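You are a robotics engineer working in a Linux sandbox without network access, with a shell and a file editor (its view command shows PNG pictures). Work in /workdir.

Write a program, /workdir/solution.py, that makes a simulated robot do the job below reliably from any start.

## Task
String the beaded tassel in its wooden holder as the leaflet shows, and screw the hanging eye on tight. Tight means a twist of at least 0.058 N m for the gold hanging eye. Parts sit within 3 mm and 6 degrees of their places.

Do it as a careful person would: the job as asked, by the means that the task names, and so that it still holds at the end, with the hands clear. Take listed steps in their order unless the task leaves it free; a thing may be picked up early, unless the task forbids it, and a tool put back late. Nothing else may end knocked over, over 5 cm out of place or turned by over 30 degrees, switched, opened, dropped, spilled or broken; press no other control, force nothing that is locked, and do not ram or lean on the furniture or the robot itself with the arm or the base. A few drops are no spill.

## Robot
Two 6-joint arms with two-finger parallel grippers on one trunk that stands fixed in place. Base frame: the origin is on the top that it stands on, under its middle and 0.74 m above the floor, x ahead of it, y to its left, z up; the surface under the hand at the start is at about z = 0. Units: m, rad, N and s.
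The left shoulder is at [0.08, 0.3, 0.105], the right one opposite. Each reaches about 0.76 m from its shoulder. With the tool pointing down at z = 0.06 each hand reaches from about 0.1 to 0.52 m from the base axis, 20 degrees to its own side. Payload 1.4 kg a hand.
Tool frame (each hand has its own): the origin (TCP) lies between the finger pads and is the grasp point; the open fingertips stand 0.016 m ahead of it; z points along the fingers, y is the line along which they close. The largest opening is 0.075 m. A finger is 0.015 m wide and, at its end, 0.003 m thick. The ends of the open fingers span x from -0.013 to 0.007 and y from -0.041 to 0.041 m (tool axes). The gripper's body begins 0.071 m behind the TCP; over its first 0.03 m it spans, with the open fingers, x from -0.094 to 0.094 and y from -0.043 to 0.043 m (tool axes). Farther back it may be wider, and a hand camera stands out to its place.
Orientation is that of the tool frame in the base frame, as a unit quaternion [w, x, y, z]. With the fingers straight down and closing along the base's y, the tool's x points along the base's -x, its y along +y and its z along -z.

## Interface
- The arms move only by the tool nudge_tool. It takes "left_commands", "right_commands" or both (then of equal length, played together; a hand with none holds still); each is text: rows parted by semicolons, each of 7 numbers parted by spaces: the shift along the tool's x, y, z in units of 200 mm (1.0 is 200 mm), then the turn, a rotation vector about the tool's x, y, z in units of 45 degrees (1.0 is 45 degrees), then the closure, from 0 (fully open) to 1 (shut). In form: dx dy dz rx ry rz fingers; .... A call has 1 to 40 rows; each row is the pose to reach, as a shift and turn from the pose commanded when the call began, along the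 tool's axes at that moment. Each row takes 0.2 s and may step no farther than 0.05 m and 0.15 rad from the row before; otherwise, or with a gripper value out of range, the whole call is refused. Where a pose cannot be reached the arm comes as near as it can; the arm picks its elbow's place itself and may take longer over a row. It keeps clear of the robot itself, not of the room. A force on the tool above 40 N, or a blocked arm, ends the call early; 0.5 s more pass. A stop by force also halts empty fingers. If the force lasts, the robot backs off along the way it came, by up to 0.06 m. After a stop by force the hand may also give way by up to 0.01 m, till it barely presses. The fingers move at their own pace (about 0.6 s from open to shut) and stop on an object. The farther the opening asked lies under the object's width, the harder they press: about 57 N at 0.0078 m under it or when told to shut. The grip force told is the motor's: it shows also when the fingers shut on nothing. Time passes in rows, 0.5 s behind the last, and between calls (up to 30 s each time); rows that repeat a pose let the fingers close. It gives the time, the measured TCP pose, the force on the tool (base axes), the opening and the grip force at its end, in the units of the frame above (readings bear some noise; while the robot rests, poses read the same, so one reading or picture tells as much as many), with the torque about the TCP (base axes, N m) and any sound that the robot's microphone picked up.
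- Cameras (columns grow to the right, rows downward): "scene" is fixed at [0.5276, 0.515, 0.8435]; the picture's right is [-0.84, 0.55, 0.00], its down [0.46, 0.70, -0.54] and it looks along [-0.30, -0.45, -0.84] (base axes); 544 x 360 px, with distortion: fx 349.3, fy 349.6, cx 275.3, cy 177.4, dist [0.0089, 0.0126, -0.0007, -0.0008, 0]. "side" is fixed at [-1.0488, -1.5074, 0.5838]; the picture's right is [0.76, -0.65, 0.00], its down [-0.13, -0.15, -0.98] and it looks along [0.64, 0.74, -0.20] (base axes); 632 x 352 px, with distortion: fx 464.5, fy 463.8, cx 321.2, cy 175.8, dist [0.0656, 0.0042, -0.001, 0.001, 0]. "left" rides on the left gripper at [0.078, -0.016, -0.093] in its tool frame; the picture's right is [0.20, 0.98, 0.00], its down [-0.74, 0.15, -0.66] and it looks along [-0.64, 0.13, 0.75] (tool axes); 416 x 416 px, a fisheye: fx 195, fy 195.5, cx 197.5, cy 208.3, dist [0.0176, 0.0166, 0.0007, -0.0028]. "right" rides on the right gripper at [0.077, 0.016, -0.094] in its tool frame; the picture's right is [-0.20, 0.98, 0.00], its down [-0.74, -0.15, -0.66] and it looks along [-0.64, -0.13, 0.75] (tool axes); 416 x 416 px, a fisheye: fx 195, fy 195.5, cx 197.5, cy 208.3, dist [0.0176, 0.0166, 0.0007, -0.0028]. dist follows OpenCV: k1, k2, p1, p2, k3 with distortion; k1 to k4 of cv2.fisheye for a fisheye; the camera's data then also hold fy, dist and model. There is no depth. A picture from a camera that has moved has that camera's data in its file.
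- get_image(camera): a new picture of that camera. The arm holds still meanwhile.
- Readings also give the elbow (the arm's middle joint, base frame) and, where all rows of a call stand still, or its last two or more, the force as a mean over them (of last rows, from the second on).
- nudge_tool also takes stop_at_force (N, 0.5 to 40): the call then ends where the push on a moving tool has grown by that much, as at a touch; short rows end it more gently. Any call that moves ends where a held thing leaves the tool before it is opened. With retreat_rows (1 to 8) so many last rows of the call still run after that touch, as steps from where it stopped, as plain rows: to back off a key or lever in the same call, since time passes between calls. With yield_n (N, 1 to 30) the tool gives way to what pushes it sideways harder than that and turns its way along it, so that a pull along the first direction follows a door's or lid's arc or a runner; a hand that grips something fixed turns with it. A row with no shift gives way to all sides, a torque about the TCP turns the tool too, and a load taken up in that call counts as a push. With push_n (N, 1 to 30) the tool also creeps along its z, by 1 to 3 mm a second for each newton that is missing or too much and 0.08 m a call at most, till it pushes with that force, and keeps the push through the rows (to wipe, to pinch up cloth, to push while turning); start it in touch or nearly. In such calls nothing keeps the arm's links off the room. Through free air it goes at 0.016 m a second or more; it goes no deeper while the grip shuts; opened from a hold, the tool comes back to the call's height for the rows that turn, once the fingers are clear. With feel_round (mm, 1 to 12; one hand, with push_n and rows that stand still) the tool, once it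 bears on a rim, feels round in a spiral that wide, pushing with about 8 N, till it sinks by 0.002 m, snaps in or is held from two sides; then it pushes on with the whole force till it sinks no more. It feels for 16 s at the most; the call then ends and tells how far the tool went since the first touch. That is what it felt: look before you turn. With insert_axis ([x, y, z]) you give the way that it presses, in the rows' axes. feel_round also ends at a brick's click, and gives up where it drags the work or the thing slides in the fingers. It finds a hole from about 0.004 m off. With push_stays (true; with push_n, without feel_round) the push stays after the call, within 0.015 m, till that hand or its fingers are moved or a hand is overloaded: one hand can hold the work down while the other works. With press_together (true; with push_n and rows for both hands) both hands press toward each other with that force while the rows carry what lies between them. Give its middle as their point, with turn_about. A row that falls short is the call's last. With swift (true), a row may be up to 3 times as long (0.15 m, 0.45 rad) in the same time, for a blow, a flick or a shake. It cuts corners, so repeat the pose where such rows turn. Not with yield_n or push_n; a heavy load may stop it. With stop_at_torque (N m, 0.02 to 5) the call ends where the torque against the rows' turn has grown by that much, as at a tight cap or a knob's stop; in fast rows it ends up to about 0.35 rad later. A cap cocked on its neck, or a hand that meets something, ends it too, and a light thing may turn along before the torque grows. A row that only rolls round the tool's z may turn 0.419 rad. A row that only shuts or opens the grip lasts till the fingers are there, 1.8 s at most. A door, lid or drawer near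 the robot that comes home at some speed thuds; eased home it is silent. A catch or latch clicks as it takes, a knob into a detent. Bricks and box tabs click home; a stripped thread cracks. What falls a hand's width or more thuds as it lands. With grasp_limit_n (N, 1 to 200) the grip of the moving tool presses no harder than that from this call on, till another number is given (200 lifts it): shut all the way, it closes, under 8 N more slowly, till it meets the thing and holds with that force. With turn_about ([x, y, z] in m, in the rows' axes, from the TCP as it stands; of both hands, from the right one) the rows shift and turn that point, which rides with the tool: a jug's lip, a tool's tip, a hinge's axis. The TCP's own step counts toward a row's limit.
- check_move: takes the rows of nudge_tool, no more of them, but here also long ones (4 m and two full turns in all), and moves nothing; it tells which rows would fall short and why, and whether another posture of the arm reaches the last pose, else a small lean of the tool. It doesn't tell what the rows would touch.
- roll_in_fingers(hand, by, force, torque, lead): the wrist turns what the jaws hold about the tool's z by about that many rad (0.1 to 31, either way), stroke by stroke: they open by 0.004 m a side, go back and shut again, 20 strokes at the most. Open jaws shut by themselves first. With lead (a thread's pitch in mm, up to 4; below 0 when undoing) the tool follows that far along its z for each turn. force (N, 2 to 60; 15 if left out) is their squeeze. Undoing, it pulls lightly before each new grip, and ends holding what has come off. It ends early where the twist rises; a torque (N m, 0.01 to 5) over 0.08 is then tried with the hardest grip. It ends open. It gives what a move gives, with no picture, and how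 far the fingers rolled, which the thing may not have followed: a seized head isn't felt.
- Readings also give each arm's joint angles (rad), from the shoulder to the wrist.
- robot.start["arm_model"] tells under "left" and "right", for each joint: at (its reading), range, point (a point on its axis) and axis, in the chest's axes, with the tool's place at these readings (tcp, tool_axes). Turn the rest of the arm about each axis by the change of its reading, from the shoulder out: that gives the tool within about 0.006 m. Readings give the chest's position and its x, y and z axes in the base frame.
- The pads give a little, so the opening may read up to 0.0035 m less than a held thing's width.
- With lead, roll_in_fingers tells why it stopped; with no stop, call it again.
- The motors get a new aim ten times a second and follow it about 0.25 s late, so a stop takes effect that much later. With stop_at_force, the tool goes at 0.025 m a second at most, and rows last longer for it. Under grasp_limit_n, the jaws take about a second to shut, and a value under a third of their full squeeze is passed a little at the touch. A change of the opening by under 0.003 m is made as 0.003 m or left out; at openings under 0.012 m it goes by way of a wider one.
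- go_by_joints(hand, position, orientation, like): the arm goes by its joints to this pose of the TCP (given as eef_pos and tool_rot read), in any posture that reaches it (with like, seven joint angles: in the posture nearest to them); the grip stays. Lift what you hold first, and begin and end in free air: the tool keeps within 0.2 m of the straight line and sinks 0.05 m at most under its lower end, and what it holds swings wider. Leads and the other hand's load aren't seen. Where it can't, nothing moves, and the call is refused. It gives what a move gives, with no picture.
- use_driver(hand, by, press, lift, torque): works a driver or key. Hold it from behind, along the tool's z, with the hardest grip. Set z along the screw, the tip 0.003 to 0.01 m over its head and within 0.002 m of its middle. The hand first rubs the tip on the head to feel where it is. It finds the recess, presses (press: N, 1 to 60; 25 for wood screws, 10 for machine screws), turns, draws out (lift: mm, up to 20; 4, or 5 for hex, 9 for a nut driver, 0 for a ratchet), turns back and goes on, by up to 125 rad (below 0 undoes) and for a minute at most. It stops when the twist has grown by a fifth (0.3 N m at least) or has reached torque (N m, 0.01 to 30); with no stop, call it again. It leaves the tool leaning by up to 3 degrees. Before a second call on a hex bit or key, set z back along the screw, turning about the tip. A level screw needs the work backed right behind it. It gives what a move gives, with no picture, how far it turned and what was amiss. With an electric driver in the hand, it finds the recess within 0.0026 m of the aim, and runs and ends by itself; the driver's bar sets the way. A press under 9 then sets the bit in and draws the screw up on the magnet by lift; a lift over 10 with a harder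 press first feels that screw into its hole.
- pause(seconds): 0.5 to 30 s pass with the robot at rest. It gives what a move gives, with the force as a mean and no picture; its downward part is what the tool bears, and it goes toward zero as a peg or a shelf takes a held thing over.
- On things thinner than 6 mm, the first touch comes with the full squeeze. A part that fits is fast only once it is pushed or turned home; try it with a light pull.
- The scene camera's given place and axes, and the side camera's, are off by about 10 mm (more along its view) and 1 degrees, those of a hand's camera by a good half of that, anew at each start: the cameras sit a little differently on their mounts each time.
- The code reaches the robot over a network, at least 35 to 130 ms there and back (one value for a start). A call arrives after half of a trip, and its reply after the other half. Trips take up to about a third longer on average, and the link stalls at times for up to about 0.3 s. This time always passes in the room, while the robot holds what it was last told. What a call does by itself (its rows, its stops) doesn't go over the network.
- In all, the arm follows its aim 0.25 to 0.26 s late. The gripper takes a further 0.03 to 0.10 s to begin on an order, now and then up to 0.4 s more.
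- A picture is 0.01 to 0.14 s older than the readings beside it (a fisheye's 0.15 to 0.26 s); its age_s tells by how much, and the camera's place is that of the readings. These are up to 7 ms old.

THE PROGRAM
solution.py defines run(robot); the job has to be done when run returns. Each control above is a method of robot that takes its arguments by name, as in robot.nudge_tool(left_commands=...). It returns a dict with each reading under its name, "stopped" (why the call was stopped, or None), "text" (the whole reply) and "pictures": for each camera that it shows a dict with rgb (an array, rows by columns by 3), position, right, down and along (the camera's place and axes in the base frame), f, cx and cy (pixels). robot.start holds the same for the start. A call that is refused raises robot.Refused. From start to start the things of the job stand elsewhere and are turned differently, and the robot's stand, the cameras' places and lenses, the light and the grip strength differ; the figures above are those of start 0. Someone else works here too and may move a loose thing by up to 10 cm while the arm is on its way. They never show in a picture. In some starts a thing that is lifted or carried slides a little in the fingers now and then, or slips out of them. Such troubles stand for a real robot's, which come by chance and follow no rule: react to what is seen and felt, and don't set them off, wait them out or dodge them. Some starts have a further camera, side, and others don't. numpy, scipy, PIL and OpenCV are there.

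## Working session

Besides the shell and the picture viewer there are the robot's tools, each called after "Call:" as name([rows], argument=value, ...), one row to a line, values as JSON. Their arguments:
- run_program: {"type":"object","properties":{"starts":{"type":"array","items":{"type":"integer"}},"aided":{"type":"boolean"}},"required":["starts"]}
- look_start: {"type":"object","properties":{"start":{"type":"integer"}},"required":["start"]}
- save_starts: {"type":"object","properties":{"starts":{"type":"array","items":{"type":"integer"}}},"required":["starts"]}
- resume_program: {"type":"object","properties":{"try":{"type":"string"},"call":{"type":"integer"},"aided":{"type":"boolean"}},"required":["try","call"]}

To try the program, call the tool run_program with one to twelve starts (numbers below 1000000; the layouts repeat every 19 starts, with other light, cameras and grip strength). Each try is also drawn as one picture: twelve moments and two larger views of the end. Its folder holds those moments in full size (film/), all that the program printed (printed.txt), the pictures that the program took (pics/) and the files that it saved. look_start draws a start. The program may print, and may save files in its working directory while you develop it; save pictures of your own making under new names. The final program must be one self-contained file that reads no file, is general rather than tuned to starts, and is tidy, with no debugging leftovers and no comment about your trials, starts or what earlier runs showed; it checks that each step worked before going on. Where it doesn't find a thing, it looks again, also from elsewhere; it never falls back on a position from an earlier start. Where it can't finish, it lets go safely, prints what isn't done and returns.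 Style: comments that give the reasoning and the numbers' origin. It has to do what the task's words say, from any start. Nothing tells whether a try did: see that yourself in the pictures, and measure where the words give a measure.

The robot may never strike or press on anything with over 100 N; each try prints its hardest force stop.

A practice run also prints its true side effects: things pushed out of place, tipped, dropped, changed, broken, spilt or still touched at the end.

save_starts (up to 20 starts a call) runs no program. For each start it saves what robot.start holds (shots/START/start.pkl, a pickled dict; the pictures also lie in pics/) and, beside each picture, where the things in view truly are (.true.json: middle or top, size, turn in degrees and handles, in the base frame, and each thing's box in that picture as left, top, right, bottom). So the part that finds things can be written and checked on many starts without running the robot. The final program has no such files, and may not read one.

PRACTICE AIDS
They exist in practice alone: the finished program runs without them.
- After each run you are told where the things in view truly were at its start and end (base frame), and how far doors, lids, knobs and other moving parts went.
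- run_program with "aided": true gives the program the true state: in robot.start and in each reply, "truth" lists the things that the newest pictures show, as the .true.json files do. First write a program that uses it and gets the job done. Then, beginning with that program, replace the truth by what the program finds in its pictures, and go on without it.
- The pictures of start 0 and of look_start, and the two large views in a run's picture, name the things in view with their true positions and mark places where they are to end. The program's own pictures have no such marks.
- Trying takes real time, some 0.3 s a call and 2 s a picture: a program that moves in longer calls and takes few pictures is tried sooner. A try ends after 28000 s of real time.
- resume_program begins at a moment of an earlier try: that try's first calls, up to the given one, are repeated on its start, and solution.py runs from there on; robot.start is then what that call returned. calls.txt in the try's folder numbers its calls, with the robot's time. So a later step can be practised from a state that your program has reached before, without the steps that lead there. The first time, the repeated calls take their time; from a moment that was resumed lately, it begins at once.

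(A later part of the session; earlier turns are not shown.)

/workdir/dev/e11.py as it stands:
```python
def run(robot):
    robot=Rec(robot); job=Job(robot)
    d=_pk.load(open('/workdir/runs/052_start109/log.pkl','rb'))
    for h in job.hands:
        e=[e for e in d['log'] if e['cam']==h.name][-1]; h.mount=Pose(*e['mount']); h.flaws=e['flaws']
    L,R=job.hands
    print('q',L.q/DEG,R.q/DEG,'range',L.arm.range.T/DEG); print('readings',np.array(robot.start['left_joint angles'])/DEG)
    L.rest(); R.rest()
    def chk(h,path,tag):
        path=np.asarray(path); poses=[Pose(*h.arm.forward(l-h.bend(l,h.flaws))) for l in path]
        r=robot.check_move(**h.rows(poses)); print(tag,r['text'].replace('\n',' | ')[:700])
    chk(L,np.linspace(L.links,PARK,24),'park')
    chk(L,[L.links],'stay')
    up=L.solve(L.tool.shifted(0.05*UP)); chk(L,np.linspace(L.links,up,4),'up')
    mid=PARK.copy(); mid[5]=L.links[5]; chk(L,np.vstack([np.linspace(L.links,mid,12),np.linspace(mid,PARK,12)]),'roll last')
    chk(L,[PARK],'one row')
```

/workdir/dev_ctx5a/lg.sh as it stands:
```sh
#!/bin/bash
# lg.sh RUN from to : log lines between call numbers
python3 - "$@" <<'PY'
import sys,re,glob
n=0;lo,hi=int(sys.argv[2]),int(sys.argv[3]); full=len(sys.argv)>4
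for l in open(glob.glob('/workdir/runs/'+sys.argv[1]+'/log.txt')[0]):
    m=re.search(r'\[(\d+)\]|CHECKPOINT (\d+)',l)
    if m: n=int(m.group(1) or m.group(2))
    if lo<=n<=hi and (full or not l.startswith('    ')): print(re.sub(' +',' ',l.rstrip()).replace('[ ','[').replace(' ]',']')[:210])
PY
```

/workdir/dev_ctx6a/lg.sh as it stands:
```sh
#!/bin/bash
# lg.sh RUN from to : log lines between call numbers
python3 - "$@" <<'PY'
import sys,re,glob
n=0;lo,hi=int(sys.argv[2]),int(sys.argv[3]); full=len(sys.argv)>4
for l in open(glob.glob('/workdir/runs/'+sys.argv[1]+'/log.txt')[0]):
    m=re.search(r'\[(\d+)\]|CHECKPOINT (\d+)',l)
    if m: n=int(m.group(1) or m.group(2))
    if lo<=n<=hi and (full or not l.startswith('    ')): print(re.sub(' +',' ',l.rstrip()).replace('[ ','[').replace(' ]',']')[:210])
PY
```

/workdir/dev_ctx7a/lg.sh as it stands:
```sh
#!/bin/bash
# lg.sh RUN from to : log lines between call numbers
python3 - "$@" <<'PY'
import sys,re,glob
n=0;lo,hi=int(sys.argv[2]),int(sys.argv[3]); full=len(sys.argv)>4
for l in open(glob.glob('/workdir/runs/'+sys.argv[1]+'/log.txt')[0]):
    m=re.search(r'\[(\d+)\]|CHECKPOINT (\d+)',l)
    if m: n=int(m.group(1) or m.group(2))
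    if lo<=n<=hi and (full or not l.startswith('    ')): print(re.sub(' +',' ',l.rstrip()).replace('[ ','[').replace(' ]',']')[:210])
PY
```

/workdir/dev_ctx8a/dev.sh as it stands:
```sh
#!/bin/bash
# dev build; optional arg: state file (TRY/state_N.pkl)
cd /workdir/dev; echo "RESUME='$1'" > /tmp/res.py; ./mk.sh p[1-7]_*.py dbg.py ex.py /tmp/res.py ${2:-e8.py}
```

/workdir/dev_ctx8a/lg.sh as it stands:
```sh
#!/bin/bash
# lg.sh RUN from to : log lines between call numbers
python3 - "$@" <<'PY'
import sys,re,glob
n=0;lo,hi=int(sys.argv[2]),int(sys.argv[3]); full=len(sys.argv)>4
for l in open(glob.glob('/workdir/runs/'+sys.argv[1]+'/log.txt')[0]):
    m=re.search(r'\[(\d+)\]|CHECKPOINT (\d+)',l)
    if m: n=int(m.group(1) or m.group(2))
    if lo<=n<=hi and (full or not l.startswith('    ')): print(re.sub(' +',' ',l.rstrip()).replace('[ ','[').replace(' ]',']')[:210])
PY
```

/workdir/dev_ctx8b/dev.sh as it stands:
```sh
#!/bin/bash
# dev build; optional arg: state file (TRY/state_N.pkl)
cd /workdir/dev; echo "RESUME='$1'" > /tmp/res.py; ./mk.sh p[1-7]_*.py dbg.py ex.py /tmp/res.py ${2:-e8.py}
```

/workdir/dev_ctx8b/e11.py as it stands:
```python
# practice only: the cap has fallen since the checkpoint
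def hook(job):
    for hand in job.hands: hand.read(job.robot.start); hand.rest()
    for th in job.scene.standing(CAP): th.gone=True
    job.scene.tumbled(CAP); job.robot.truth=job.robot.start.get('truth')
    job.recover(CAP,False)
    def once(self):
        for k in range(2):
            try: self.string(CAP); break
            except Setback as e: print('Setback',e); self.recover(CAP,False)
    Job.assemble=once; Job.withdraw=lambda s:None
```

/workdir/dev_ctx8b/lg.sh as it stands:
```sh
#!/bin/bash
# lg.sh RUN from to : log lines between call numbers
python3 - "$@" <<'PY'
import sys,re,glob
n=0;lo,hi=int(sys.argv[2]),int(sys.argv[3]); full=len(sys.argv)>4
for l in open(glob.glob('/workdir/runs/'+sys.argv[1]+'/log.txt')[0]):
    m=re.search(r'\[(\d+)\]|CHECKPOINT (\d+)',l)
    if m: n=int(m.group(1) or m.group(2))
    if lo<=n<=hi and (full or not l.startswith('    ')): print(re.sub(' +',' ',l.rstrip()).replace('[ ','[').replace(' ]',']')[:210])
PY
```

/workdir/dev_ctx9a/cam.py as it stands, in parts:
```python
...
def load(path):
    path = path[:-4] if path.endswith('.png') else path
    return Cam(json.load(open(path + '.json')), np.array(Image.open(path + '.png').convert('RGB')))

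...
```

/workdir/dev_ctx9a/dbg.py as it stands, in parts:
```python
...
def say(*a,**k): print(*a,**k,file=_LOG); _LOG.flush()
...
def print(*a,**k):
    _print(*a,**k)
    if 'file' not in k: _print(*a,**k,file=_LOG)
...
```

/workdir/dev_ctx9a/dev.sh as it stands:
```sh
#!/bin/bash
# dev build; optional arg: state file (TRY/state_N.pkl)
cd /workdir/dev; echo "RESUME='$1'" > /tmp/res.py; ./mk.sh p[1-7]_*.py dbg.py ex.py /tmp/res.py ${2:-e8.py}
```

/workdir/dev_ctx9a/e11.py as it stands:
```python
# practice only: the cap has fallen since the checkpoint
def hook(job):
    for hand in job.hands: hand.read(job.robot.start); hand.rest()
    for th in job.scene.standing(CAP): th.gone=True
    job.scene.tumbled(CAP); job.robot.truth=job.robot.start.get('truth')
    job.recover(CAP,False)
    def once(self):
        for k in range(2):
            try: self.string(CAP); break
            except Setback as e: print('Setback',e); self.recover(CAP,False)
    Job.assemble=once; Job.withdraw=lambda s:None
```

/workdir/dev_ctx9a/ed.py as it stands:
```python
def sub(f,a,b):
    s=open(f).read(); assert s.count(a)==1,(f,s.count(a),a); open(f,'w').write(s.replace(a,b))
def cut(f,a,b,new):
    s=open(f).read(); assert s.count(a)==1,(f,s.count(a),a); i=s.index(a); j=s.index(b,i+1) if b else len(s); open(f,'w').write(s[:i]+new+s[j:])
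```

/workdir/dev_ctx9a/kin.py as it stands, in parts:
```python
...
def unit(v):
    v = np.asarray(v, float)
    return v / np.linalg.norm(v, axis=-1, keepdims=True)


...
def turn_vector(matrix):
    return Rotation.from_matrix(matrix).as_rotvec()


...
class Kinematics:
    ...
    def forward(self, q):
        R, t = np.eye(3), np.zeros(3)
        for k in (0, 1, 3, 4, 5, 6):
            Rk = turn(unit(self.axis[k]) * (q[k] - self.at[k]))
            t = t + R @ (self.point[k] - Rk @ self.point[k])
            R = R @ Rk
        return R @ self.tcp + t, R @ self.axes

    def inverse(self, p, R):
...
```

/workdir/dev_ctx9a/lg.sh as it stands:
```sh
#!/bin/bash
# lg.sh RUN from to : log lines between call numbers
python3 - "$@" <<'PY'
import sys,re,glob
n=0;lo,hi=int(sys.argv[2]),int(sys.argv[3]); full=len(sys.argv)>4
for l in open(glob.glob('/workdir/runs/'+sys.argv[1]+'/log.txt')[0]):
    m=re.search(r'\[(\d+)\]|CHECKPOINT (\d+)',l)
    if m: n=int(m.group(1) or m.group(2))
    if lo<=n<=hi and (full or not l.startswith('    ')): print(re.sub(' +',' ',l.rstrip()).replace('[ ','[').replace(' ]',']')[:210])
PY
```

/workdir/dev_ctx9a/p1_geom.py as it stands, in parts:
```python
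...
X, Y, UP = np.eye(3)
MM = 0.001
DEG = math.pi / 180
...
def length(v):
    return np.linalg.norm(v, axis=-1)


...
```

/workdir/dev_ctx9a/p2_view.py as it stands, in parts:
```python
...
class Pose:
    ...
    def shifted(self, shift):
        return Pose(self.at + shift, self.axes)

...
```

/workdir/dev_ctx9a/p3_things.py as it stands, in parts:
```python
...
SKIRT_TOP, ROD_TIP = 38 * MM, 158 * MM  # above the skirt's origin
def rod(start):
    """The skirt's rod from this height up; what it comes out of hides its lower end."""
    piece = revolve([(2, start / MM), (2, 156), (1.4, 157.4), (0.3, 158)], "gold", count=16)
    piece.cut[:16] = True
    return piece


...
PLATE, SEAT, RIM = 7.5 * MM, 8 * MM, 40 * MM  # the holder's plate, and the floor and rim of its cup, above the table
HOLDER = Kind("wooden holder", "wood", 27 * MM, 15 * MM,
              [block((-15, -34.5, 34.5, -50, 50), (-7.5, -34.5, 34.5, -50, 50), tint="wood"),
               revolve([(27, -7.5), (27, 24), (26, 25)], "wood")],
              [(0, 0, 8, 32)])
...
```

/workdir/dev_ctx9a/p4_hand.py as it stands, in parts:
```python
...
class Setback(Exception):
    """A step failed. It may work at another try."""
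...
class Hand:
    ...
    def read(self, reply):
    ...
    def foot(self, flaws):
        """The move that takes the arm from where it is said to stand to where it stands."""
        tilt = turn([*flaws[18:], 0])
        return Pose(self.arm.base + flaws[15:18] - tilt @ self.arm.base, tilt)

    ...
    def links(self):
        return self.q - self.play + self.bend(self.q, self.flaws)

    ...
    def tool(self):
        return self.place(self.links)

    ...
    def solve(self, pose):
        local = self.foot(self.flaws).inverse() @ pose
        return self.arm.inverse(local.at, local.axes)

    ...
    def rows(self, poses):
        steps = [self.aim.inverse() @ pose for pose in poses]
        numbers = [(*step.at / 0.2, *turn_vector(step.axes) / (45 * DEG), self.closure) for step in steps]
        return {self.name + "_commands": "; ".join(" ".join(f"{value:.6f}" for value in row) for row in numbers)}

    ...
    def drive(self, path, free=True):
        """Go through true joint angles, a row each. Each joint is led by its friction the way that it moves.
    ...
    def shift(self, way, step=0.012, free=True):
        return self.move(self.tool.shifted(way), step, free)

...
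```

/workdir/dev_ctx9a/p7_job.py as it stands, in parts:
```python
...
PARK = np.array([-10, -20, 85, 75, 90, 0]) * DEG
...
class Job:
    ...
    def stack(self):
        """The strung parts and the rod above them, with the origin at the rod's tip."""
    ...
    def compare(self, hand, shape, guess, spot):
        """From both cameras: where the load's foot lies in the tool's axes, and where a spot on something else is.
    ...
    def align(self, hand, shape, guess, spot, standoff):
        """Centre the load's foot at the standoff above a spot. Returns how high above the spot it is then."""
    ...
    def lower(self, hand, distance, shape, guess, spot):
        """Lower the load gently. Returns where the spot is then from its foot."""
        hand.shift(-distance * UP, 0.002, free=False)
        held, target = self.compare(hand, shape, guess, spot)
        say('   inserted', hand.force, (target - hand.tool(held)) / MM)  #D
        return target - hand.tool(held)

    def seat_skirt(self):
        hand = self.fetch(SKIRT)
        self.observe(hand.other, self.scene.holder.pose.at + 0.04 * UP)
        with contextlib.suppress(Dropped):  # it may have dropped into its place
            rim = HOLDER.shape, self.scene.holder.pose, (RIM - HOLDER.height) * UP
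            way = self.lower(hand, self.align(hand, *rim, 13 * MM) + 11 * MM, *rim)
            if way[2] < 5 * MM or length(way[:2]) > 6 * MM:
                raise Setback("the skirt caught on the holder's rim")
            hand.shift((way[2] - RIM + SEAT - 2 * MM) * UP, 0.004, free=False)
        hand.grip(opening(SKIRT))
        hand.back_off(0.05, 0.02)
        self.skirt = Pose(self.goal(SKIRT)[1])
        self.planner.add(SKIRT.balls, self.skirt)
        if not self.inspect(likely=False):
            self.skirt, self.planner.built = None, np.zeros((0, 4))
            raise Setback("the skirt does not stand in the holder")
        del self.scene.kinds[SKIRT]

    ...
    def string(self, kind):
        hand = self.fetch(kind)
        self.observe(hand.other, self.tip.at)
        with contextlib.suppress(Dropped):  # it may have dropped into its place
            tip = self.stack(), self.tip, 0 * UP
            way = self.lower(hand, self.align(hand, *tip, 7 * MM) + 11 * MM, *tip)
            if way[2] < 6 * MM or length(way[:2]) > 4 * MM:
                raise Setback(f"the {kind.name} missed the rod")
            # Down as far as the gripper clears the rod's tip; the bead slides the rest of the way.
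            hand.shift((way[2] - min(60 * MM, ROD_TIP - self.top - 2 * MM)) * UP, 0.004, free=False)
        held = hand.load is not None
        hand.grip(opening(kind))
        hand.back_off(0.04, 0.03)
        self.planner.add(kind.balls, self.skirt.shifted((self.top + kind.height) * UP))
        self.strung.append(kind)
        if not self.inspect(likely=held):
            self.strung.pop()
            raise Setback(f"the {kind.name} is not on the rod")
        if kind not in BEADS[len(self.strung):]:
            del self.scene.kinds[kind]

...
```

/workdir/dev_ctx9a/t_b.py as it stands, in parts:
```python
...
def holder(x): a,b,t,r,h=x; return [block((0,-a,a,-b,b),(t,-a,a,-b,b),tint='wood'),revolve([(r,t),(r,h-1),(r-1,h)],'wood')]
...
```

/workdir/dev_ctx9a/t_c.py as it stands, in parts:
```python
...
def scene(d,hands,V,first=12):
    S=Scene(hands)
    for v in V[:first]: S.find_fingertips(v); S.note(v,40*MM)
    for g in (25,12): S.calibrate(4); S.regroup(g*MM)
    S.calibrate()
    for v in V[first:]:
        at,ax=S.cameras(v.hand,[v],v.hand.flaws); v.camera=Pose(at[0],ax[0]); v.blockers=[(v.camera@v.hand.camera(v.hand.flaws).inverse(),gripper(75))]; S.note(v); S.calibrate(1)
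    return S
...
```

```bash
cd /workdir/dev; cat > /tmp/e.py <<'EOF'
from ed import *
sub('p4_hand.py', '''        steps = [self.aim.inverse() @ pose for pose in poses]
        numbers = [(*step.at / 0.2, *turn_vector(step.axes) / (45 * DEG), self.closure) for step in steps]
''', '''        numbers, spin = [], np.zeros(3)
        for pose in poses:
            step = self.aim.inverse() @ pose
            short = turn_vector(step.axes)
            past = short - 2 * math.pi * unit(short)  # beyond half a turn the vector has to grow on, not flip round
            spin = short if length(short - spin) < length(past - spin) else past
            numbers.append((*step.at / 0.2, *spin / (45 * DEG), self.closure))
''')
sub('p7_job.py', '''        """Lower the load gently. Returns where the spot is then from its foot."""
        hand.shift(-distance * UP, 0.002, free=False)
        held, target = self.compare(hand, shape, guess, spot)
        say('   inserted', hand.force, (target - hand.tool(held)) / MM)  #D
        return target - hand.tool(held)
''', '''        """Lower the load gently. Returns where the spot is then from its foot."""
        hand.shift(-distance * UP, 0.002, free=False)
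        held, target = self.compare(hand, shape, guess, spot)
        say('   inserted', hand.force, (target - hand.tool(held)) / MM)  #D
        return target - hand.tool(held)

    def start_on(self, hand, standoff, *place):
        """Centre the load and lower it 11 mm into the cup or onto the rod. Returns how far it went in; None if it
        rests on top, or went down beside it, which would put it more than its radius off."""
        way = self.lower(hand, self.align(hand, *place, standoff) + 11 * MM, *place)
        return way[2] if way[2] > 5.5 * MM and length(way[:2]) < 0.75 * hand.load.kind.radius else None
''')
sub('p7_job.py', '''            rim = HOLDER.shape, self.scene.holder.pose, (RIM - HOLDER.height) * UP
            way = self.lower(hand, self.align(hand, *rim, 13 * MM) + 11 * MM, *rim)
            if way[2] < 5 * MM or length(way[:2]) > 6 * MM:
                raise Setback("the skirt caught on the holder's rim")
            hand.shift((way[2] - RIM + SEAT - 2 * MM) * UP, 0.004, free=False)
''', '''            depth = self.start_on(hand, 13 * MM, HOLDER.shape, self.scene.holder.pose, (RIM - HOLDER.height) * UP)
            if depth is None:
                raise Setback("the skirt caught on the holder's rim")
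            hand.shift((depth - RIM + SEAT - 2 * MM) * UP, 0.004, free=False)
''')
sub('p7_job.py', '''            tip = self.stack(), self.tip, 0 * UP
            way = self.lower(hand, self.align(hand, *tip, 7 * MM) + 11 * MM, *tip)
            if way[2] < 6 * MM or length(way[:2]) > 4 * MM:
                raise Setback(f"the {kind.name} missed the rod")
''', '''            depth = self.start_on(hand, 7 * MM, self.stack(), self.tip, 0 * UP)
            if depth is None:
                raise Setback(f"the {kind.name} missed the rod")
''')
sub('p7_job.py', "hand.shift((way[2] - min(60 * MM, ROD_TIP - self.top - 2 * MM)) * UP", "hand.shift((depth - min(60 * MM, ROD_TIP - self.top - 2 * MM)) * UP")
s=open('e11.py').read()
s=s[:s.index("    chk(L,[L.links],'stay')")]+'''    far=PARK.copy(); far[5]=100*DEG; far[0]=-30*DEG
    path=np.linspace(L.links,far,24); chk(L,path,'far')
    L.drive([up for up in [L.solve(L.tool.shifted(0.05*UP))]])
    hi=L.links.copy(); hi[1:4]=PARK[1:4]; back=np.linspace(L.links,hi,12); L.drive(back)
    print('at',L.q/DEG); print(L.rows([Pose(*L.arm.forward(l)) for l in np.linspace(L.links,far,38)[-3:]]))
    L.drive(np.linspace(L.links,far,38)); print('at',L.links/DEG,far/DEG,robot.last['text'][:300])
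'''
open('e11.py','w').write(s)
EOF
PYTHONPATH=.:$PYTHONPATH python3 /tmp/e.py; ./dev.sh "" e11.py
```

```text
(no output)
```

Call:
resume_program(try="051_start109", call=433)

```text
start 109: the program ran to its end; ended at 523 s after 7 calls; force stops 0; side effects: none; picture: runs/054_start109/film.png
truly, at the start (base frame, m): red tassel skirt middle [0.407, -0.216, 0.099], turned -144.0 degrees; gold bell cap middle [0.284, -0.205, 0.008], turned -17.0 degrees; red cord mould middle [0.403, 0.108, 0.012], turned -16.0 degrees; gold spacer ring middle [0.149, -0.231, 0.005], turned -36.0 degrees; green bead middle [0.184, 0.134, 0.011], turned -12.0 degrees; gold spacer ring middle [0.26, 0.25, 0.005], turned 50.0 degrees; white bead middle [0.271, 0.152, 0.009], turned 103.0 degrees; black bead middle [0.402, 0.175, 0.008], turned -35.0 degrees; gold hanging eye middle [0.311, -0.084, 0.009], turned -95.0 degrees; beaded tassel leaflet middle [0.591, 0.14, 0.133], turned -83.0 degrees
truly, at the end (base frame, m): red tassel skirt middle [0.318, 0.051, 0.107], turned -93.0 degrees; gold bell cap middle [0.318, 0.05, 0.094], turned 12.0 degrees; red cord mould middle [0.318, 0.05, 0.114], turned -15.0 degrees; gold spacer ring middle [0.318, 0.05, 0.13], turned 54.0 degrees; green bead middle [0.318, 0.051, 0.145], turned -19.0 degrees; white bead middle [0.318, 0.051, 0.174], turned 104.0 degrees; black bead middle [0.318, 0.05, 0.19], turned -57.0 degrees; gold hanging eye middle [0.311, -0.084, 0.009], turned -95.0 degrees
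q [  69.81   29.75   87.73   50.44  113.42 -115.29] [ -9.55 -20.02  83.55  72.55  92.01  -2.69] range [[-148.  -88.    2.  -88.    2. -118.]
 [ 173.  118.  175.   88.  178.  118.]]
readings [  69.79   29.91    0.     87.49   50.71  113.39 -115.28]
park every row is in reach
far every row is in reach
at [  68.63  -20.61   84.64   74.76  112.75 -116.65]
{'left_commands': '0.506511 -1.444814 -0.253829 0.831367 -0.556099 1.785055 0.000000; 0.526009 -1.493717 -0.292596 0.872165 -0.509617 1.612323 0.000000; 0.542508 -1.544512 -0.334880 0.911314 -0.460764 1.439960 0.000000'}
at [-29.83 -19.73  84.46  75.01  89.82  99.53] [-30. -20.  85.  75.  90. 100.] time: 523.2
left_eef_pos: [0.3311, 0.4112, 0.3395]
left_tool_rot: [-0.302, 0.844, -0.399, 0.191]
left_force: [-1.2, -1.1, -1.5]
left_torque: [0.03, 0.08, 0.04]
left_finger_gap: 0.075
left_finger_force: 0.0
left_joint angles: [-0.522, -0.347, 0.0, 1.466, 1.293, 1.599, 1.724]
left_elbow: [-0.0009, 0.2
```

```bash
cd /workdir/dev; python3 - <<'EOF'
s=open('e11.py').read()
s=s[:s.index("    far=PARK.copy()")]+'''    hi=L.links.copy(); hi[1]=-15*DEG; hi[2]=85*DEG; hi[3]=75*DEG; L.drive(np.linspace(L.links,hi,14))
    far=PARK.copy(); far[0]=-40*DEG; far[5]=-115*DEG; far[4]=60*DEG
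    for far in (np.array([70,-15,85,75,110,110])*DEG,):
        P=[Pose(*L.arm.forward(l)) for l in np.linspace(L.links,far,38)]
        print([round(float(length(np.array(r.split()[3:6],float))*45)) for r in L.rows(P)['left_commands'].split(';')])
        t=robot.last['time']; L.drive(np.linspace(L.links,far,38)); print('at',L.links/DEG,far/DEG,robot.last['time']-t,[k for k in robot.last if 'left_' not in k and 'right_' not in k])
        L.drive([L.links+0.02]); print(L.links/DEG)
'''
open('e11.py','w').write(s)
EOF
./dev.sh "" e11.py
```

```text
(no output)
```

Call:
resume_program(try="051_start109", call=433)

```text
start 109: the program ran to its end; ended at 523 s after 6 calls; force stops 0; side effects: none; picture: runs/055_start109/film.png
truly, at the start (base frame, m): red tassel skirt middle [0.407, -0.216, 0.099], turned -144.0 degrees; gold bell cap middle [0.284, -0.205, 0.008], turned -17.0 degrees; red cord mould middle [0.403, 0.108, 0.012], turned -16.0 degrees; gold spacer ring middle [0.149, -0.231, 0.005], turned -36.0 degrees; green bead middle [0.184, 0.134, 0.011], turned -12.0 degrees; gold spacer ring middle [0.26, 0.25, 0.005], turned 50.0 degrees; white bead middle [0.271, 0.152, 0.009], turned 103.0 degrees; black bead middle [0.402, 0.175, 0.008], turned -35.0 degrees; gold hanging eye middle [0.311, -0.084, 0.009], turned -95.0 degrees; beaded tassel leaflet middle [0.591, 0.14, 0.133], turned -83.0 degrees
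truly, at the end (base frame, m): red tassel skirt middle [0.318, 0.051, 0.107], turned -93.0 degrees; gold bell cap middle [0.318, 0.05, 0.094], turned 12.0 degrees; red cord mould middle [0.318, 0.05, 0.114], turned -15.0 degrees; gold spacer ring middle [0.318, 0.05, 0.13], turned 54.0 degrees; green bead middle [0.318, 0.051, 0.145], turned -19.0 degrees; white bead middle [0.318, 0.051, 0.174], turned 104.0 degrees; black bead middle [0.318, 0.05, 0.19], turned -57.0 degrees; gold hanging eye middle [0.311, -0.084, 0.009], turned -95.0 degrees
q [  69.81   29.75   87.73   50.44  113.42 -115.29] [ -9.55 -20.02  83.55  72.55  92.01  -2.69] range [[-148.  -88.    2.  -88.    2. -118.]
 [ 173.  118.  175.   88.  178.  118.]]
readings [  69.79   29.91    0.     87.49   50.71  113.39 -115.28]
park every row is in reach
[3, 7, 12, 18, 24, 30, 36, 43, 49, 55, 61, 67, 73, 79, 85, 91, 97, 103, 109, 115, 121, 127, 133, 139, 145, 151, 157, 164, 170, 176, 182, 188, 194, 200, 206, 212, 218, 224]
at [ 69.94 -15.05  85.9   75.43 109.76 109.62] [ 70. -15.  85.  75. 110. 110.] 8.399999999999977 ['stopped', 'text', 'time', "left joints allow a turn about the tool's z of", 'chest position', 'chest axes', 'pictures']
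[ 71.14 -13.92  87.3   76.32 110.99 110.8 ]
```

```bash
cd /workdir/dev; ./dev.sh "" e10.py
```

```text
(no output)
```

Call:
run_program(starts=[40,41,42,43,44,45,46,47,49,50], aided=true)

```text
start 40: the program ran to its end; ended at 837 s after 634 calls; force stops 0; side effects: none; picture: runs/056_start40/film.png
truly, at the start (base frame, m): red tassel skirt middle [0.184, -0.166, 0.099], turned -102.0 degrees; gold bell cap middle [0.36, 0.017, 0.008], turned -75.0 degrees; red cord mould middle [0.355, -0.077, 0.012], turned -47.0 degrees; gold spacer ring middle [0.167, -0.007, 0.005], turned -70.0 degrees; green bead middle [0.196, 0.201, 0.011], turned 154.0 degrees; gold spacer ring middle [0.335, 0.122, 0.005], turned 23.0 degrees; white bead middle [0.342, -0.143, 0.009], turned 173.0 degrees; black bead middle [0.419, 0.229, 0.008], turned 168.0 degrees; gold hanging eye middle [0.165, -0.075, 0.009], turned 6.0 degrees; beaded tassel leaflet middle [0.528, -0.027, 0.133], turned -93.0 degrees
truly, at the end (base frame, m): red tassel skirt middle [0.266, 0.001, 0.107], turned -90.0 degrees; gold bell cap middle [0.267, 0.0, 0.094], turned -82.0 degrees; red cord mould middle [0.267, 0.0, 0.114], turned -29.0 degrees; gold spacer ring middle [0.266, 0.001, 0.16], turned -80.0 degrees; green bead middle [0.267, 0.001, 0.145], turned 61.0 degrees; gold spacer ring middle [0.267, 0.001, 0.13], turned -9.0 degrees; white bead middle [0.266, 0.001, 0.174], turned -15.0 degrees; black bead middle [0.266, 0.001, 0.19], turned -37.0 degrees; gold hanging eye middle [0.266, 0.0, 0.218], turned -69.0 degrees; beaded tassel leaflet middle [0.528, -0.027, 0.133], turned -93.0 degrees
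   [87] heard: thud
Setback: the gold bell cap is not on the rod
   [253] heard: thud
Setback: the green bead is not on the rod
   [388] heard: thud
Setback: the white bead slipped out of the right hand
   [464] heard: thud
Setback: the black bead is not on the rod
Setback: the gold hanging eye slipped out of the left hand
The tassel is strung and its eye is tight.

start 41: the program ran to its end; ended at 1512 s after 1209 calls; force stops 0; side effects: none; picture: runs/056_start41/film.png
truly, at the start (base frame, m): red tassel skirt middle [0.234, 0.039, 0.099], turned -72.0 degrees; gold bell cap middle [0.318, 0.077, 0.008], turned -23.0 degrees; red cord mould middle [0.467, 0.021, 0.012], turned 167.0 degrees; gold spacer ring middle [0.363, -0.305, 0.005], turned 135.0 degrees; green bead middle [0.291, -0.216, 0.011], turned 116.0 degrees; gold spacer ring middle [0.141, 0.104, 0.005], turned -139.0 degrees; white bead middle [0.248, -0.113, 0.009], turned 59.0 degrees; black bead middle [0.176, 0.16, 0.008], turned 9.0 degrees; gold hanging eye middle [0.403, -0.189, 0.009], turned -119.0 degrees; beaded tassel leaflet middle [0.648, -0.071, 0.133], turned -91.0 degrees
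truly, at the end (base frame, m): red tassel skirt middle [0.317, -0.051, 0.107], turned -93.0 degrees; gold bell cap middle [0.316, -0.051, 0.094], turned 53.0 degrees; red cord mould middle [0.316, -0.051, 0.114], turned 151.0 degrees; gold spacer ring middle [0.316, -0.051, 0.13], turned 173.0 degrees; green bead middle [0.316, -0.051, 0.145], turned 152.0 degrees; gold spacer ring middle [0.316, -0.051, 0.16], turned -158.0 degrees; white bead middle [0.317, -0.05, 0.174], turned 60.0 degrees; black bead middle [0.317, -0.05, 0.19], turned -27.0 degrees; gold hanging eye middle [0.317, -0.051, 0.218], turned 99.0 degrees
Setback: the gold bell cap is not on the rod
   [353] heard: thud
Setback: the green bead slipped out of the right hand
Setback: the gold spacer ring slipped out of the left hand
Setback: the white bead missed the rod
Setback: the black bead slipped out of the right hand
Setback: the gold hanging eye slipped out of the right hand
The tassel is strung and its eye is tight.

start 42: the program ran to its end; ended at 3279 s after 2716 calls; force stops 0; side effects: tassel mould on the floor; picture: runs/056_start42/film.png
truly, at the start (base frame, m): red tassel skirt middle [0.437, -0.162, 0.099], turned 138.0 degrees; gold bell cap middle [0.254, 0.146, 0.008], turned 66.0 degrees; red cord mould middle [0.15, -0.049, 0.012], turned 171.0 degrees; gold spacer ring middle [0.393, -0.301, 0.005], turned -31.0 degrees; green bead middle [0.313, 0.254, 0.011], turned 133.0 degrees; gold spacer ring middle [0.333, 0.17, 0.005], turned 31.0 degrees; white bead middle [0.366, -0.24, 0.009], turned -1.0 degrees; black bead middle [0.178, 0.258, 0.008], turned -153.0 degrees; gold hanging eye middle [0.398, -0.094, 0.009], turned -76.0 degrees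; beaded tassel leaflet middle [0.646, -0.051, 0.133], turned -90.0 degrees
truly, at the end (base frame, m): red tassel skirt middle [0.317, 0.001, 0.107], turned 169.0 degrees; gold bell cap middle [0.317, 0.001, 0.094], turned 65.0 degrees; red cord mould middle [-0.028, 0.574, -0.728], turned -62.0 degrees; gold spacer ring middle [0.393, -0.301, 0.005], turned -31.0 degrees; green bead middle [0.313, 0.254, 0.011], turned 133.0 degrees; gold spacer ring middle [0.333, 0.17, 0.005], turned 31.0 degrees; white bead middle [0.366, -0.24, 0.009], turned -1.0 degrees; black bead middle [0.178, 0.258, 0.008], turned -153.0 degrees; gold hanging eye middle [0.398, -0.094, 0.009], turned -76.0 degrees
Setback: the gold bell cap slipped out of the left hand
   [184] heard: thud, thud, thud, thud
Setback: the red cord mould is not on the rod
Setback: there is no way to the red cord mould
Setback: there is no way to the red cord mould
Setback: there is no way to the red cord mould
Setback: there is no way to the red cord mould
Setback: there is no way to the red cord mould
Setback: there is no way to the red cord mould
Setback: there is no way to the red cord mould
Setback: there is no way to the red cord mould
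Setback: there is no way to the red cord mould
Not done: stringing the red cord mould; stringing the gold spacer ring; stringing the green bead; stringing the gold spacer ring; stringing the white bead; stringing the black bead; setting the eye on.

start 43: the program ran to its end; ended at 795 s after 634 calls; force stops 0; side effects: none; picture: runs/056_start43/film.png
truly, at the start (base frame, m): red tassel skirt middle [0.399, 0.217, 0.099], turned 129.0 degrees; gold bell cap middle [0.371, -0.137, 0.008], turned -166.0 degrees; red cord mould middle [0.093, -0.154, 0.012], turned -34.0 degrees; gold spacer ring middle [0.238, -0.272, 0.005], turned -168.0 degrees; green bead middle [0.249, -0.06, 0.011], turned 8.0 degrees; gold spacer ring middle [0.232, 0.112, 0.005], turned -47.0 degrees; white bead middle [0.24, -0.134, 0.009], turned -167.0 degrees; black bead middle [0.503, 0.339, 0.008], turned 63.0 degrees; gold hanging eye middle [0.414, 0.003, 0.009], turned 170.0 degrees; beaded tassel leaflet middle [0.603, 0.041, 0.133], turned -102.0 degrees
truly, at the end (base frame, m): red tassel skirt middle [0.317, 0.049, 0.107], turned 101.0 degrees; gold bell cap middle [0.318, 0.049, 0.094], turned -158.0 degrees; red cord mould middle [0.318, 0.049, 0.114], turned 16.0 degrees; gold spacer ring middle [0.317, 0.049, 0.13], turned -98.0 degrees; green bead middle [0.318, 0.049, 0.145], turned 28.0 degrees; gold spacer ring middle [0.318, 0.049, 0.16], turned -17.0 degrees; white bead middle [0.317, 0.049, 0.174], turned -110.0 degrees; black bead middle [0.318, 0.049, 0.19], turned 21.0 degrees; gold hanging eye middle [0.317, 0.049, 0.218], turned 46.0 degrees
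   [291] heard: thud
Setback: the gold spacer ring is not on the rod
   [403] heard: thud
Setback: the white bead is not on the rod
   [550] heard: thud
Setback: the gold hanging eye slipped out of the right hand
The tassel is strung and its eye is tight.

start 44: the program ran to its end; ended at 756 s after 623 calls; force stops 0; side effects: none; picture: runs/056_start44/film.png
truly, at the start (base frame, m): red tassel skirt middle [0.368, -0.008, 0.099], turned 8.0 degrees; gold bell cap middle [0.088, 0.069, 0.008], turned -179.0 degrees; red cord mould middle [0.326, -0.122, 0.012], turned 7.0 degrees; gold spacer ring middle [0.247, 0.178, 0.005], turned -180.0 degrees; green bead middle [0.401, 0.125, 0.011], turned 27.0 degrees; gold spacer ring middle [0.432, 0.438, 0.005], turned 158.0 degrees; white bead middle [0.484, -0.02, 0.009], turned 43.0 degrees; black bead middle [0.263, 0.073, 0.008], turned -79.0 degrees; gold hanging eye middle [0.178, -0.162, 0.009], turned 66.0 degrees; beaded tassel leaflet middle [0.582, 0.284, 0.133], turned -88.0 degrees
truly, at the end (base frame, m): red tassel skirt middle [0.317, 0.149, 0.107], turned 44.0 degrees; gold bell cap middle [0.316, 0.149, 0.094], turned -147.0 degrees; red cord mould middle [0.316, 0.149, 0.114], turned 115.0 degrees; gold spacer ring middle [0.317, 0.15, 0.13], turned 172.0 degrees; green bead middle [0.317, 0.149, 0.145], turned 12.0 degrees; gold spacer ring middle [0.316, 0.149, 0.16], turned 16.0 degrees; white bead middle [0.317, 0.149, 0.174], turned 93.0 degrees; black bead middle [0.316, 0.149, 0.19], turned -46.0 degrees; gold hanging eye middle [0.317, 0.149, 0.218], turned 159.0 degrees; beaded tassel leaflet middle [0.582, 0.284, 0.133], turned -88.0 degrees
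   [136] heard: thud
Setback: the red cord mould slipped out of the left hand
   [257] heard: thud
Setback: the green bead slipped out of the left hand
   [324] heard: thud
Setback: the gold spacer ring slipped out of the left hand
Setback: the white bead slipped out of the left hand
Setback: the gold hanging eye slipped out of the right hand
The tassel is strung and its eye is tight.

start 45: the program ran to its end; ended at 926 s after 722 calls; force stops 0; side effects: none; picture: runs/056_start45/film.png
truly, at the start (base frame, m): red tassel skirt middle [0.23, -0.105, 0.099], turned -152.0 degrees; gold bell cap middle [0.315, -0.356, 0.008], turned -17.0 degrees; red cord mould middle [0.177, -0.232, 0.012], turned 102.0 degrees; gold spacer ring middle [0.08, -0.005, 0.005], turned 126.0 degrees; green bead middle [0.276, 0.205, 0.011], turned 73.0 degrees; gold spacer ring middle [0.155, -0.02, 0.005], turned -76.0 degrees; white bead middle [0.429, -0.096, 0.009], turned -9.0 degrees; black bead middle [0.482, 0.258, 0.008], turned 174.0 degrees; gold hanging eye middle [0.27, -0.217, 0.009], turned 93.0 degrees; beaded tassel leaflet middle [0.598, -0.037, 0.133], turned -91.0 degrees
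truly, at the end (base frame, m): red tassel skirt middle [0.266, 0.001, 0.107], turned -141.0 degrees; gold bell cap middle [0.266, 0.0, 0.094], turned 51.0 degrees; red cord mould middle [0.266, 0.0, 0.114], turned -131.0 degrees; gold spacer ring middle [0.266, 0.0, 0.16], turned -117.0 degrees; green bead middle [0.266, 0.001, 0.145], turned 64.0 degrees; gold spacer ring middle [0.266, 0.0, 0.13], turned -84.0 degrees; white bead middle [0.266, 0.0, 0.174], turned 22.0 degrees; black bead middle [0.266, 0.001, 0.19], turned 131.0 degrees; gold hanging eye middle [0.266, 0.0, 0.218], turned -93.0 degrees
Setback: the gold bell cap slipped out of the right hand
   [240] heard: thud
Setback: the red cord mould slipped out of the left hand
   [355] heard: thud
Setback: the green bead is not on the rod
Setback: the black bead slipped out of the left hand
   [651] heard: thud
Setback: the gold hanging eye slipped out of the right hand
The tassel is strung and its eye is tight.

start 46: the program ran to its end; ended at 1510 s after 1182 calls; force stops 0; side effects: none; picture: runs/056_start46/film.png
truly, at the start (base frame, m): red tassel skirt middle [0.299, 0.393, 0.099], turned 120.0 degrees; gold bell cap middle [0.238, 0.279, 0.008], turned -16.0 degrees; red cord mould middle [0.303, 0.29, 0.012], turned -121.0 degrees; gold spacer ring middle [0.237, 0.036, 0.005], turned 97.0 degrees; green bead middle [0.393, 0.342, 0.011], turned 144.0 degrees; gold spacer ring middle [0.282, 0.454, 0.005], turned 69.0 degrees; white bead middle [0.107, 0.18, 0.009], turned -49.0 degrees; black bead middle [0.393, 0.063, 0.008], turned -9.0 degrees; gold hanging eye middle [0.321, 0.012, 0.009], turned -57.0 degrees; beaded tassel leaflet middle [0.579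, 0.09, 0.133], turned -95.0 degrees
truly, at the end (base frame, m): red tassel skirt middle [0.317, 0.151, 0.107], turned 133.0 degrees; gold bell cap middle [0.316, 0.151, 0.094], turned -148.0 degrees; red cord mould middle [0.317, 0.151, 0.114], turned -147.0 degrees; gold spacer ring middle [0.316, 0.151, 0.13], turned 126.0 degrees; green bead middle [0.317, 0.15, 0.145], turned 104.0 degrees; gold spacer ring middle [0.316, 0.151, 0.16], turned 115.0 degrees; white bead middle [0.06, 0.034, 0.009], turned -145.0 degrees; black bead middle [0.393, 0.063, 0.008], turned -9.0 degrees; gold hanging eye middle [0.321, 0.012, 0.009], turned -57.0 degrees; beaded tassel leaflet middle [0.579, 0.09, 0.133], turned -95.0 degrees
Setback: the red tassel skirt slipped out of the left hand
   [123] heard: thud
Setback: the gold bell cap is not on the rod
   [212] heard: thud
Setback: the red cord mould slipped out of the left hand
Setback: the red cord mould missed the rod
   [424] heard: thud
Setback: the gold spacer ring is not on the rod
Setback: the right arm stopped: it fell short
Setback: the right arm stopped: it fell short
Setback: the white bead slipped out of the left hand
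Setback: there is no way to the white bead
Setback: there is no way to the white bead
Setback: there is no way to the white bead
Setback: there is no way to the white bead
Setback: there is no way to the white bead
Setback: there is no way to the white bead
Setback: there is no way to the white bead
Not done: stringing the white bead; stringing the black bead; setting the eye on.

start 47: the program ran to its end; ended at 1002 s after 842 calls; force stops 0; side effects: none; picture: runs/056_start47/film.png
truly, at the start (base frame, m): red tassel skirt middle [0.336, 0.253, 0.099], turned 128.0 degrees; gold bell cap middle [0.423, -0.055, 0.008], turned -23.0 degrees; red cord mould middle [0.121, -0.052, 0.012], turned 97.0 degrees; gold spacer ring middle [0.335, -0.007, 0.005], turned -27.0 degrees; green bead middle [0.348, -0.176, 0.011], turned 125.0 degrees; gold spacer ring middle [0.279, 0.138, 0.005], turned -160.0 degrees; white bead middle [0.342, -0.238, 0.009], turned 113.0 degrees; black bead middle [0.207, 0.02, 0.008], turned 28.0 degrees; gold hanging eye middle [0.291, -0.244, 0.009], turned -55.0 degrees; beaded tassel leaflet middle [0.58, -0.117, 0.133], turned -85.0 degrees
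truly, at the end (base frame, m): red tassel skirt middle [0.267, -0.101, 0.107], turned 79.0 degrees; gold bell cap middle [0.267, -0.1, 0.094], turned -88.0 degrees; red cord mould middle [0.267, -0.1, 0.114], turned 62.0 degrees; gold spacer ring middle [0.31, -0.076, 0.009], turned -75.0 degrees; green bead middle [0.267, -0.1, 0.146], turned 14.0 degrees; gold spacer ring middle [0.268, -0.1, 0.131], turned -179.0 degrees; white bead middle [0.342, -0.238, 0.009], turned 113.0 degrees; black bead middle [0.207, 0.02, 0.008], turned 28.0 degrees; gold hanging eye middle [0.291, -0.244, 0.009], turned -55.0 degrees; beaded tassel leaflet middle [0.58, -0.117, 0.133], turned -85.0 degrees
   [87] heard: thud
Setback: the gold bell cap slipped out of the right hand
   [273] heard: thud
Setback: the gold spacer ring slipped out of the left hand
Setback: the green bead slipped out of the right hand
Setback: there is no way to the gold spacer ring
Setback: there is no way to the gold spacer ring
Setback: there is no way to the gold spacer ring
Setback: there is no way to the gold spacer ring
Setback: there is no way to the gold spacer ring
   [561] STOP stopped in row 11 (left hand): the arm was blocked; the commanded pose is now the measured one
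the left arm stopped: stopped in row 11 (left hand): the arm was blocked; the commanded pose is now the measured one
   [571] STOP stopped in row 11 (left hand): the arm was blocked (forearm on something outside); the commanded pose is now the measured one
the left arm stopped: stopped in row 11 (left hand): the arm was blocked (forearm on something outside); the commanded pose is now the measured one
the left arm stopped: it fell short
   [586] STOP stopped in row 16 (left hand): the arm was blocked; the commanded pose is now the measured one
the left arm stopped: stopped in row 16 (left hand): the arm was blocked; the commanded pose is now the measured one
the left arm stopped: it fell short
Setback: there is no way to the gold spacer ring
Setback: there is no way to the gold spacer ring
Setback: there is no way to the gold spacer ring
   [771] STOP stopped in row 10 (left hand): the arm was blocked; the commanded pose is now the measured one
the left arm stopped: stopped in row 10 (left hand): the arm was blocked; the commanded pose is now the measured one
   [781] STOP stopped in row 11 (left hand): the arm was blocked; the commanded pose is now the measured one
the left arm stopped: stopped in row 11 (left hand): the arm was blocked; the commanded pose is now the measured one
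the left arm stopped: it fell short
   [796] STOP stopped in row 17 (left hand): the arm was blocked; the commanded pose is now the measured one
the left arm stopped: stopped in row 17 (left hand): the arm was blocked; the commanded pose is now the measured one
the left arm stopped: it fell short
Setback: there is no way to the gold spacer ring
Setback: there is no way to the gold spacer ring
Not done: stringing the gold spacer ring; stringing the white bead; stringing the black bead; setting the eye on.

start 49: the program ran to its end; ended at 864 s after 725 calls; force stops 0; side effects: none; picture: runs/056_start49/film.png
truly, at the start (base frame, m): red tassel skirt middle [0.207, -0.054, 0.099], turned -50.0 degrees; gold bell cap middle [0.372, 0.111, 0.008], turned 14.0 degrees; red cord mould middle [0.296, 0.12, 0.012], turned 41.0 degrees; gold spacer ring middle [0.424, -0.234, 0.005], turned -116.0 degrees; green bead middle [0.22, 0.002, 0.011], turned 174.0 degrees; gold spacer ring middle [0.1, 0.01, 0.005], turned 142.0 degrees; white bead middle [0.421, 0.013, 0.009], turned -50.0 degrees; black bead middle [0.312, 0.303, 0.008], turned 95.0 degrees; gold hanging eye middle [0.453, -0.164, 0.009], turned -7.0 degrees; beaded tassel leaflet middle [0.641, -0.05, 0.133], turned -90.0 degrees
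truly, at the end (base frame, m): red tassel skirt middle [0.316, -0.051, 0.107], turned -56.0 degrees; gold bell cap middle [0.316, -0.051, 0.094], turned 42.0 degrees; red cord mould middle [0.315, -0.051, 0.114], turned 49.0 degrees; gold spacer ring middle [0.316, -0.051, 0.16], turned -88.0 degrees; green bead middle [0.316, -0.051, 0.145], turned 154.0 degrees; gold spacer ring middle [0.316, -0.051, 0.13], turned -109.0 degrees; white bead middle [0.316, -0.051, 0.174], turned -69.0 degrees; black bead middle [0.316, -0.051, 0.19], turned 37.0 degrees; gold hanging eye middle [0.316, -0.051, 0.218], turned 123.0 degrees
   [85] heard: thud
Setback: the gold bell cap slipped out of the right hand
   [251] heard: thud
Setback: the red cord mould is not on the rod
Setback: the white bead missed the rod
   [632] heard: thud
Setback: the gold hanging eye slipped out of the right hand
The tassel is strung and its eye is tight.

start 50: the program ran to its end; ended at 838 s after 692 calls; force stops 0; side effects: none; picture: runs/056_start50/film.png
truly, at the start (base frame, m): red tassel skirt middle [0.368, 0.339, 0.099], turned -4.0 degrees; gold bell cap middle [0.329, 0.186, 0.008], turned -153.0 degrees; red cord mould middle [0.259, -0.297, 0.012], turned 35.0 degrees; gold spacer ring middle [0.133, 0.136, 0.005], turned -42.0 degrees; green bead middle [0.355, -0.097, 0.011], turned 61.0 degrees; gold spacer ring middle [0.239, 0.155, 0.005], turned 128.0 degrees; white bead middle [0.382, -0.007, 0.009], turned 63.0 degrees; black bead middle [0.172, 0.273, 0.008], turned 156.0 degrees; gold hanging eye middle [0.289, -0.17, 0.009], turned -99.0 degrees; beaded tassel leaflet middle [0.581, -0.011, 0.133], turned -71.0 degrees
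truly, at the end (base frame, m): red tassel skirt middle [0.317, 0.051, 0.107], turned -165.0 degrees; gold bell cap middle [0.316, 0.051, 0.094], turned 117.0 degrees; red cord mould middle [0.316, 0.051, 0.114], turned 72.0 degrees; gold spacer ring middle [0.316, 0.051, 0.13], turned -43.0 degrees; green bead middle [0.317, 0.051, 0.145], turned -141.0 degrees; gold spacer ring middle [0.317, 0.051, 0.16], turned 130.0 degrees; white bead middle [0.317, 0.051, 0.174], turned 77.0 degrees; black bead middle [0.317, 0.051, 0.19], turned 86.0 degrees; gold hanging eye middle [0.317, 0.051, 0.218], turned 39.0 degrees
Setback: the red tassel skirt slipped out of the left hand
Setback: the skirt caught on the holder's rim
   [154] heard: thud, thud, thud
Setback: the gold bell cap is not on the rod
   [193] STOP stopped in row 5 (left hand): the held thing left the tool; the commanded pose is now the measured one
Setback: the gold bell cap slipped out of the left hand
   [329] heard: thud
Setback: the gold spacer ring slipped out of the left hand
   [415] heard: thud
Setback: the green bead slipped out of the left hand
The tassel is strung and its eye is tight.
```

```bash
cd /workdir/dev; grep -n "TESTDROP\|TESTLAND" ../runs/056_start47/log.txt | cut -c1-200; ./lg.sh 056_start47 395 600 | cut -c1-170 | head -70
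```

```text
24:TESTDROP gold bell cap f 0.35 [452.83 -61.06 210.26]
26:TESTLAND [([0.422, -0.054, 0.048], 0)] holder [271.48 -98.17]
84:TESTDROP gold spacer ring f 0.43 [322.12 -47.76 169.26]
86:TESTLAND [([0.31, -0.076, 0.009], 153), ([0.279, 0.138, 0.005], 0)] holder [270.16 -97.81]
112:TESTDROP green bead f 0.19 [ 356.59 -156.01  101.45]
113:TESTLAND [([0.345, -0.177, 0.053], 0)] holder [270.37 -97.85]
 at [411]
Setback: there is no way to the gold spacer ring
 at [435]
Setback: there is no way to the gold spacer ring
 at [458]
Setback: there is no way to the gold spacer ring
 at [511]
 [561] STOP stopped in row 11 (left hand): the arm was blocked; the commanded pose is now the measured one
the left arm stopped: stopped in row 11 (left hand): the arm was blocked; the commanded pose is now the measured one
 [571] STOP stopped in row 11 (left hand): the arm was blocked (forearm on something outside); the commanded pose is now the measured one
the left arm stopped: stopped in row 11 (left hand): the arm was blocked (forearm on something outside); the commanded pose is now the measured one
the left arm stopped: it fell short
 [586] STOP stopped in row 16 (left hand): the arm was blocked; the commanded pose is now the measured one
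the left arm stopped: stopped in row 16 (left hand): the arm was blocked; the commanded pose is now the measured one
the left arm stopped: it fell short
Setback: there is no way to the gold spacer ring
```

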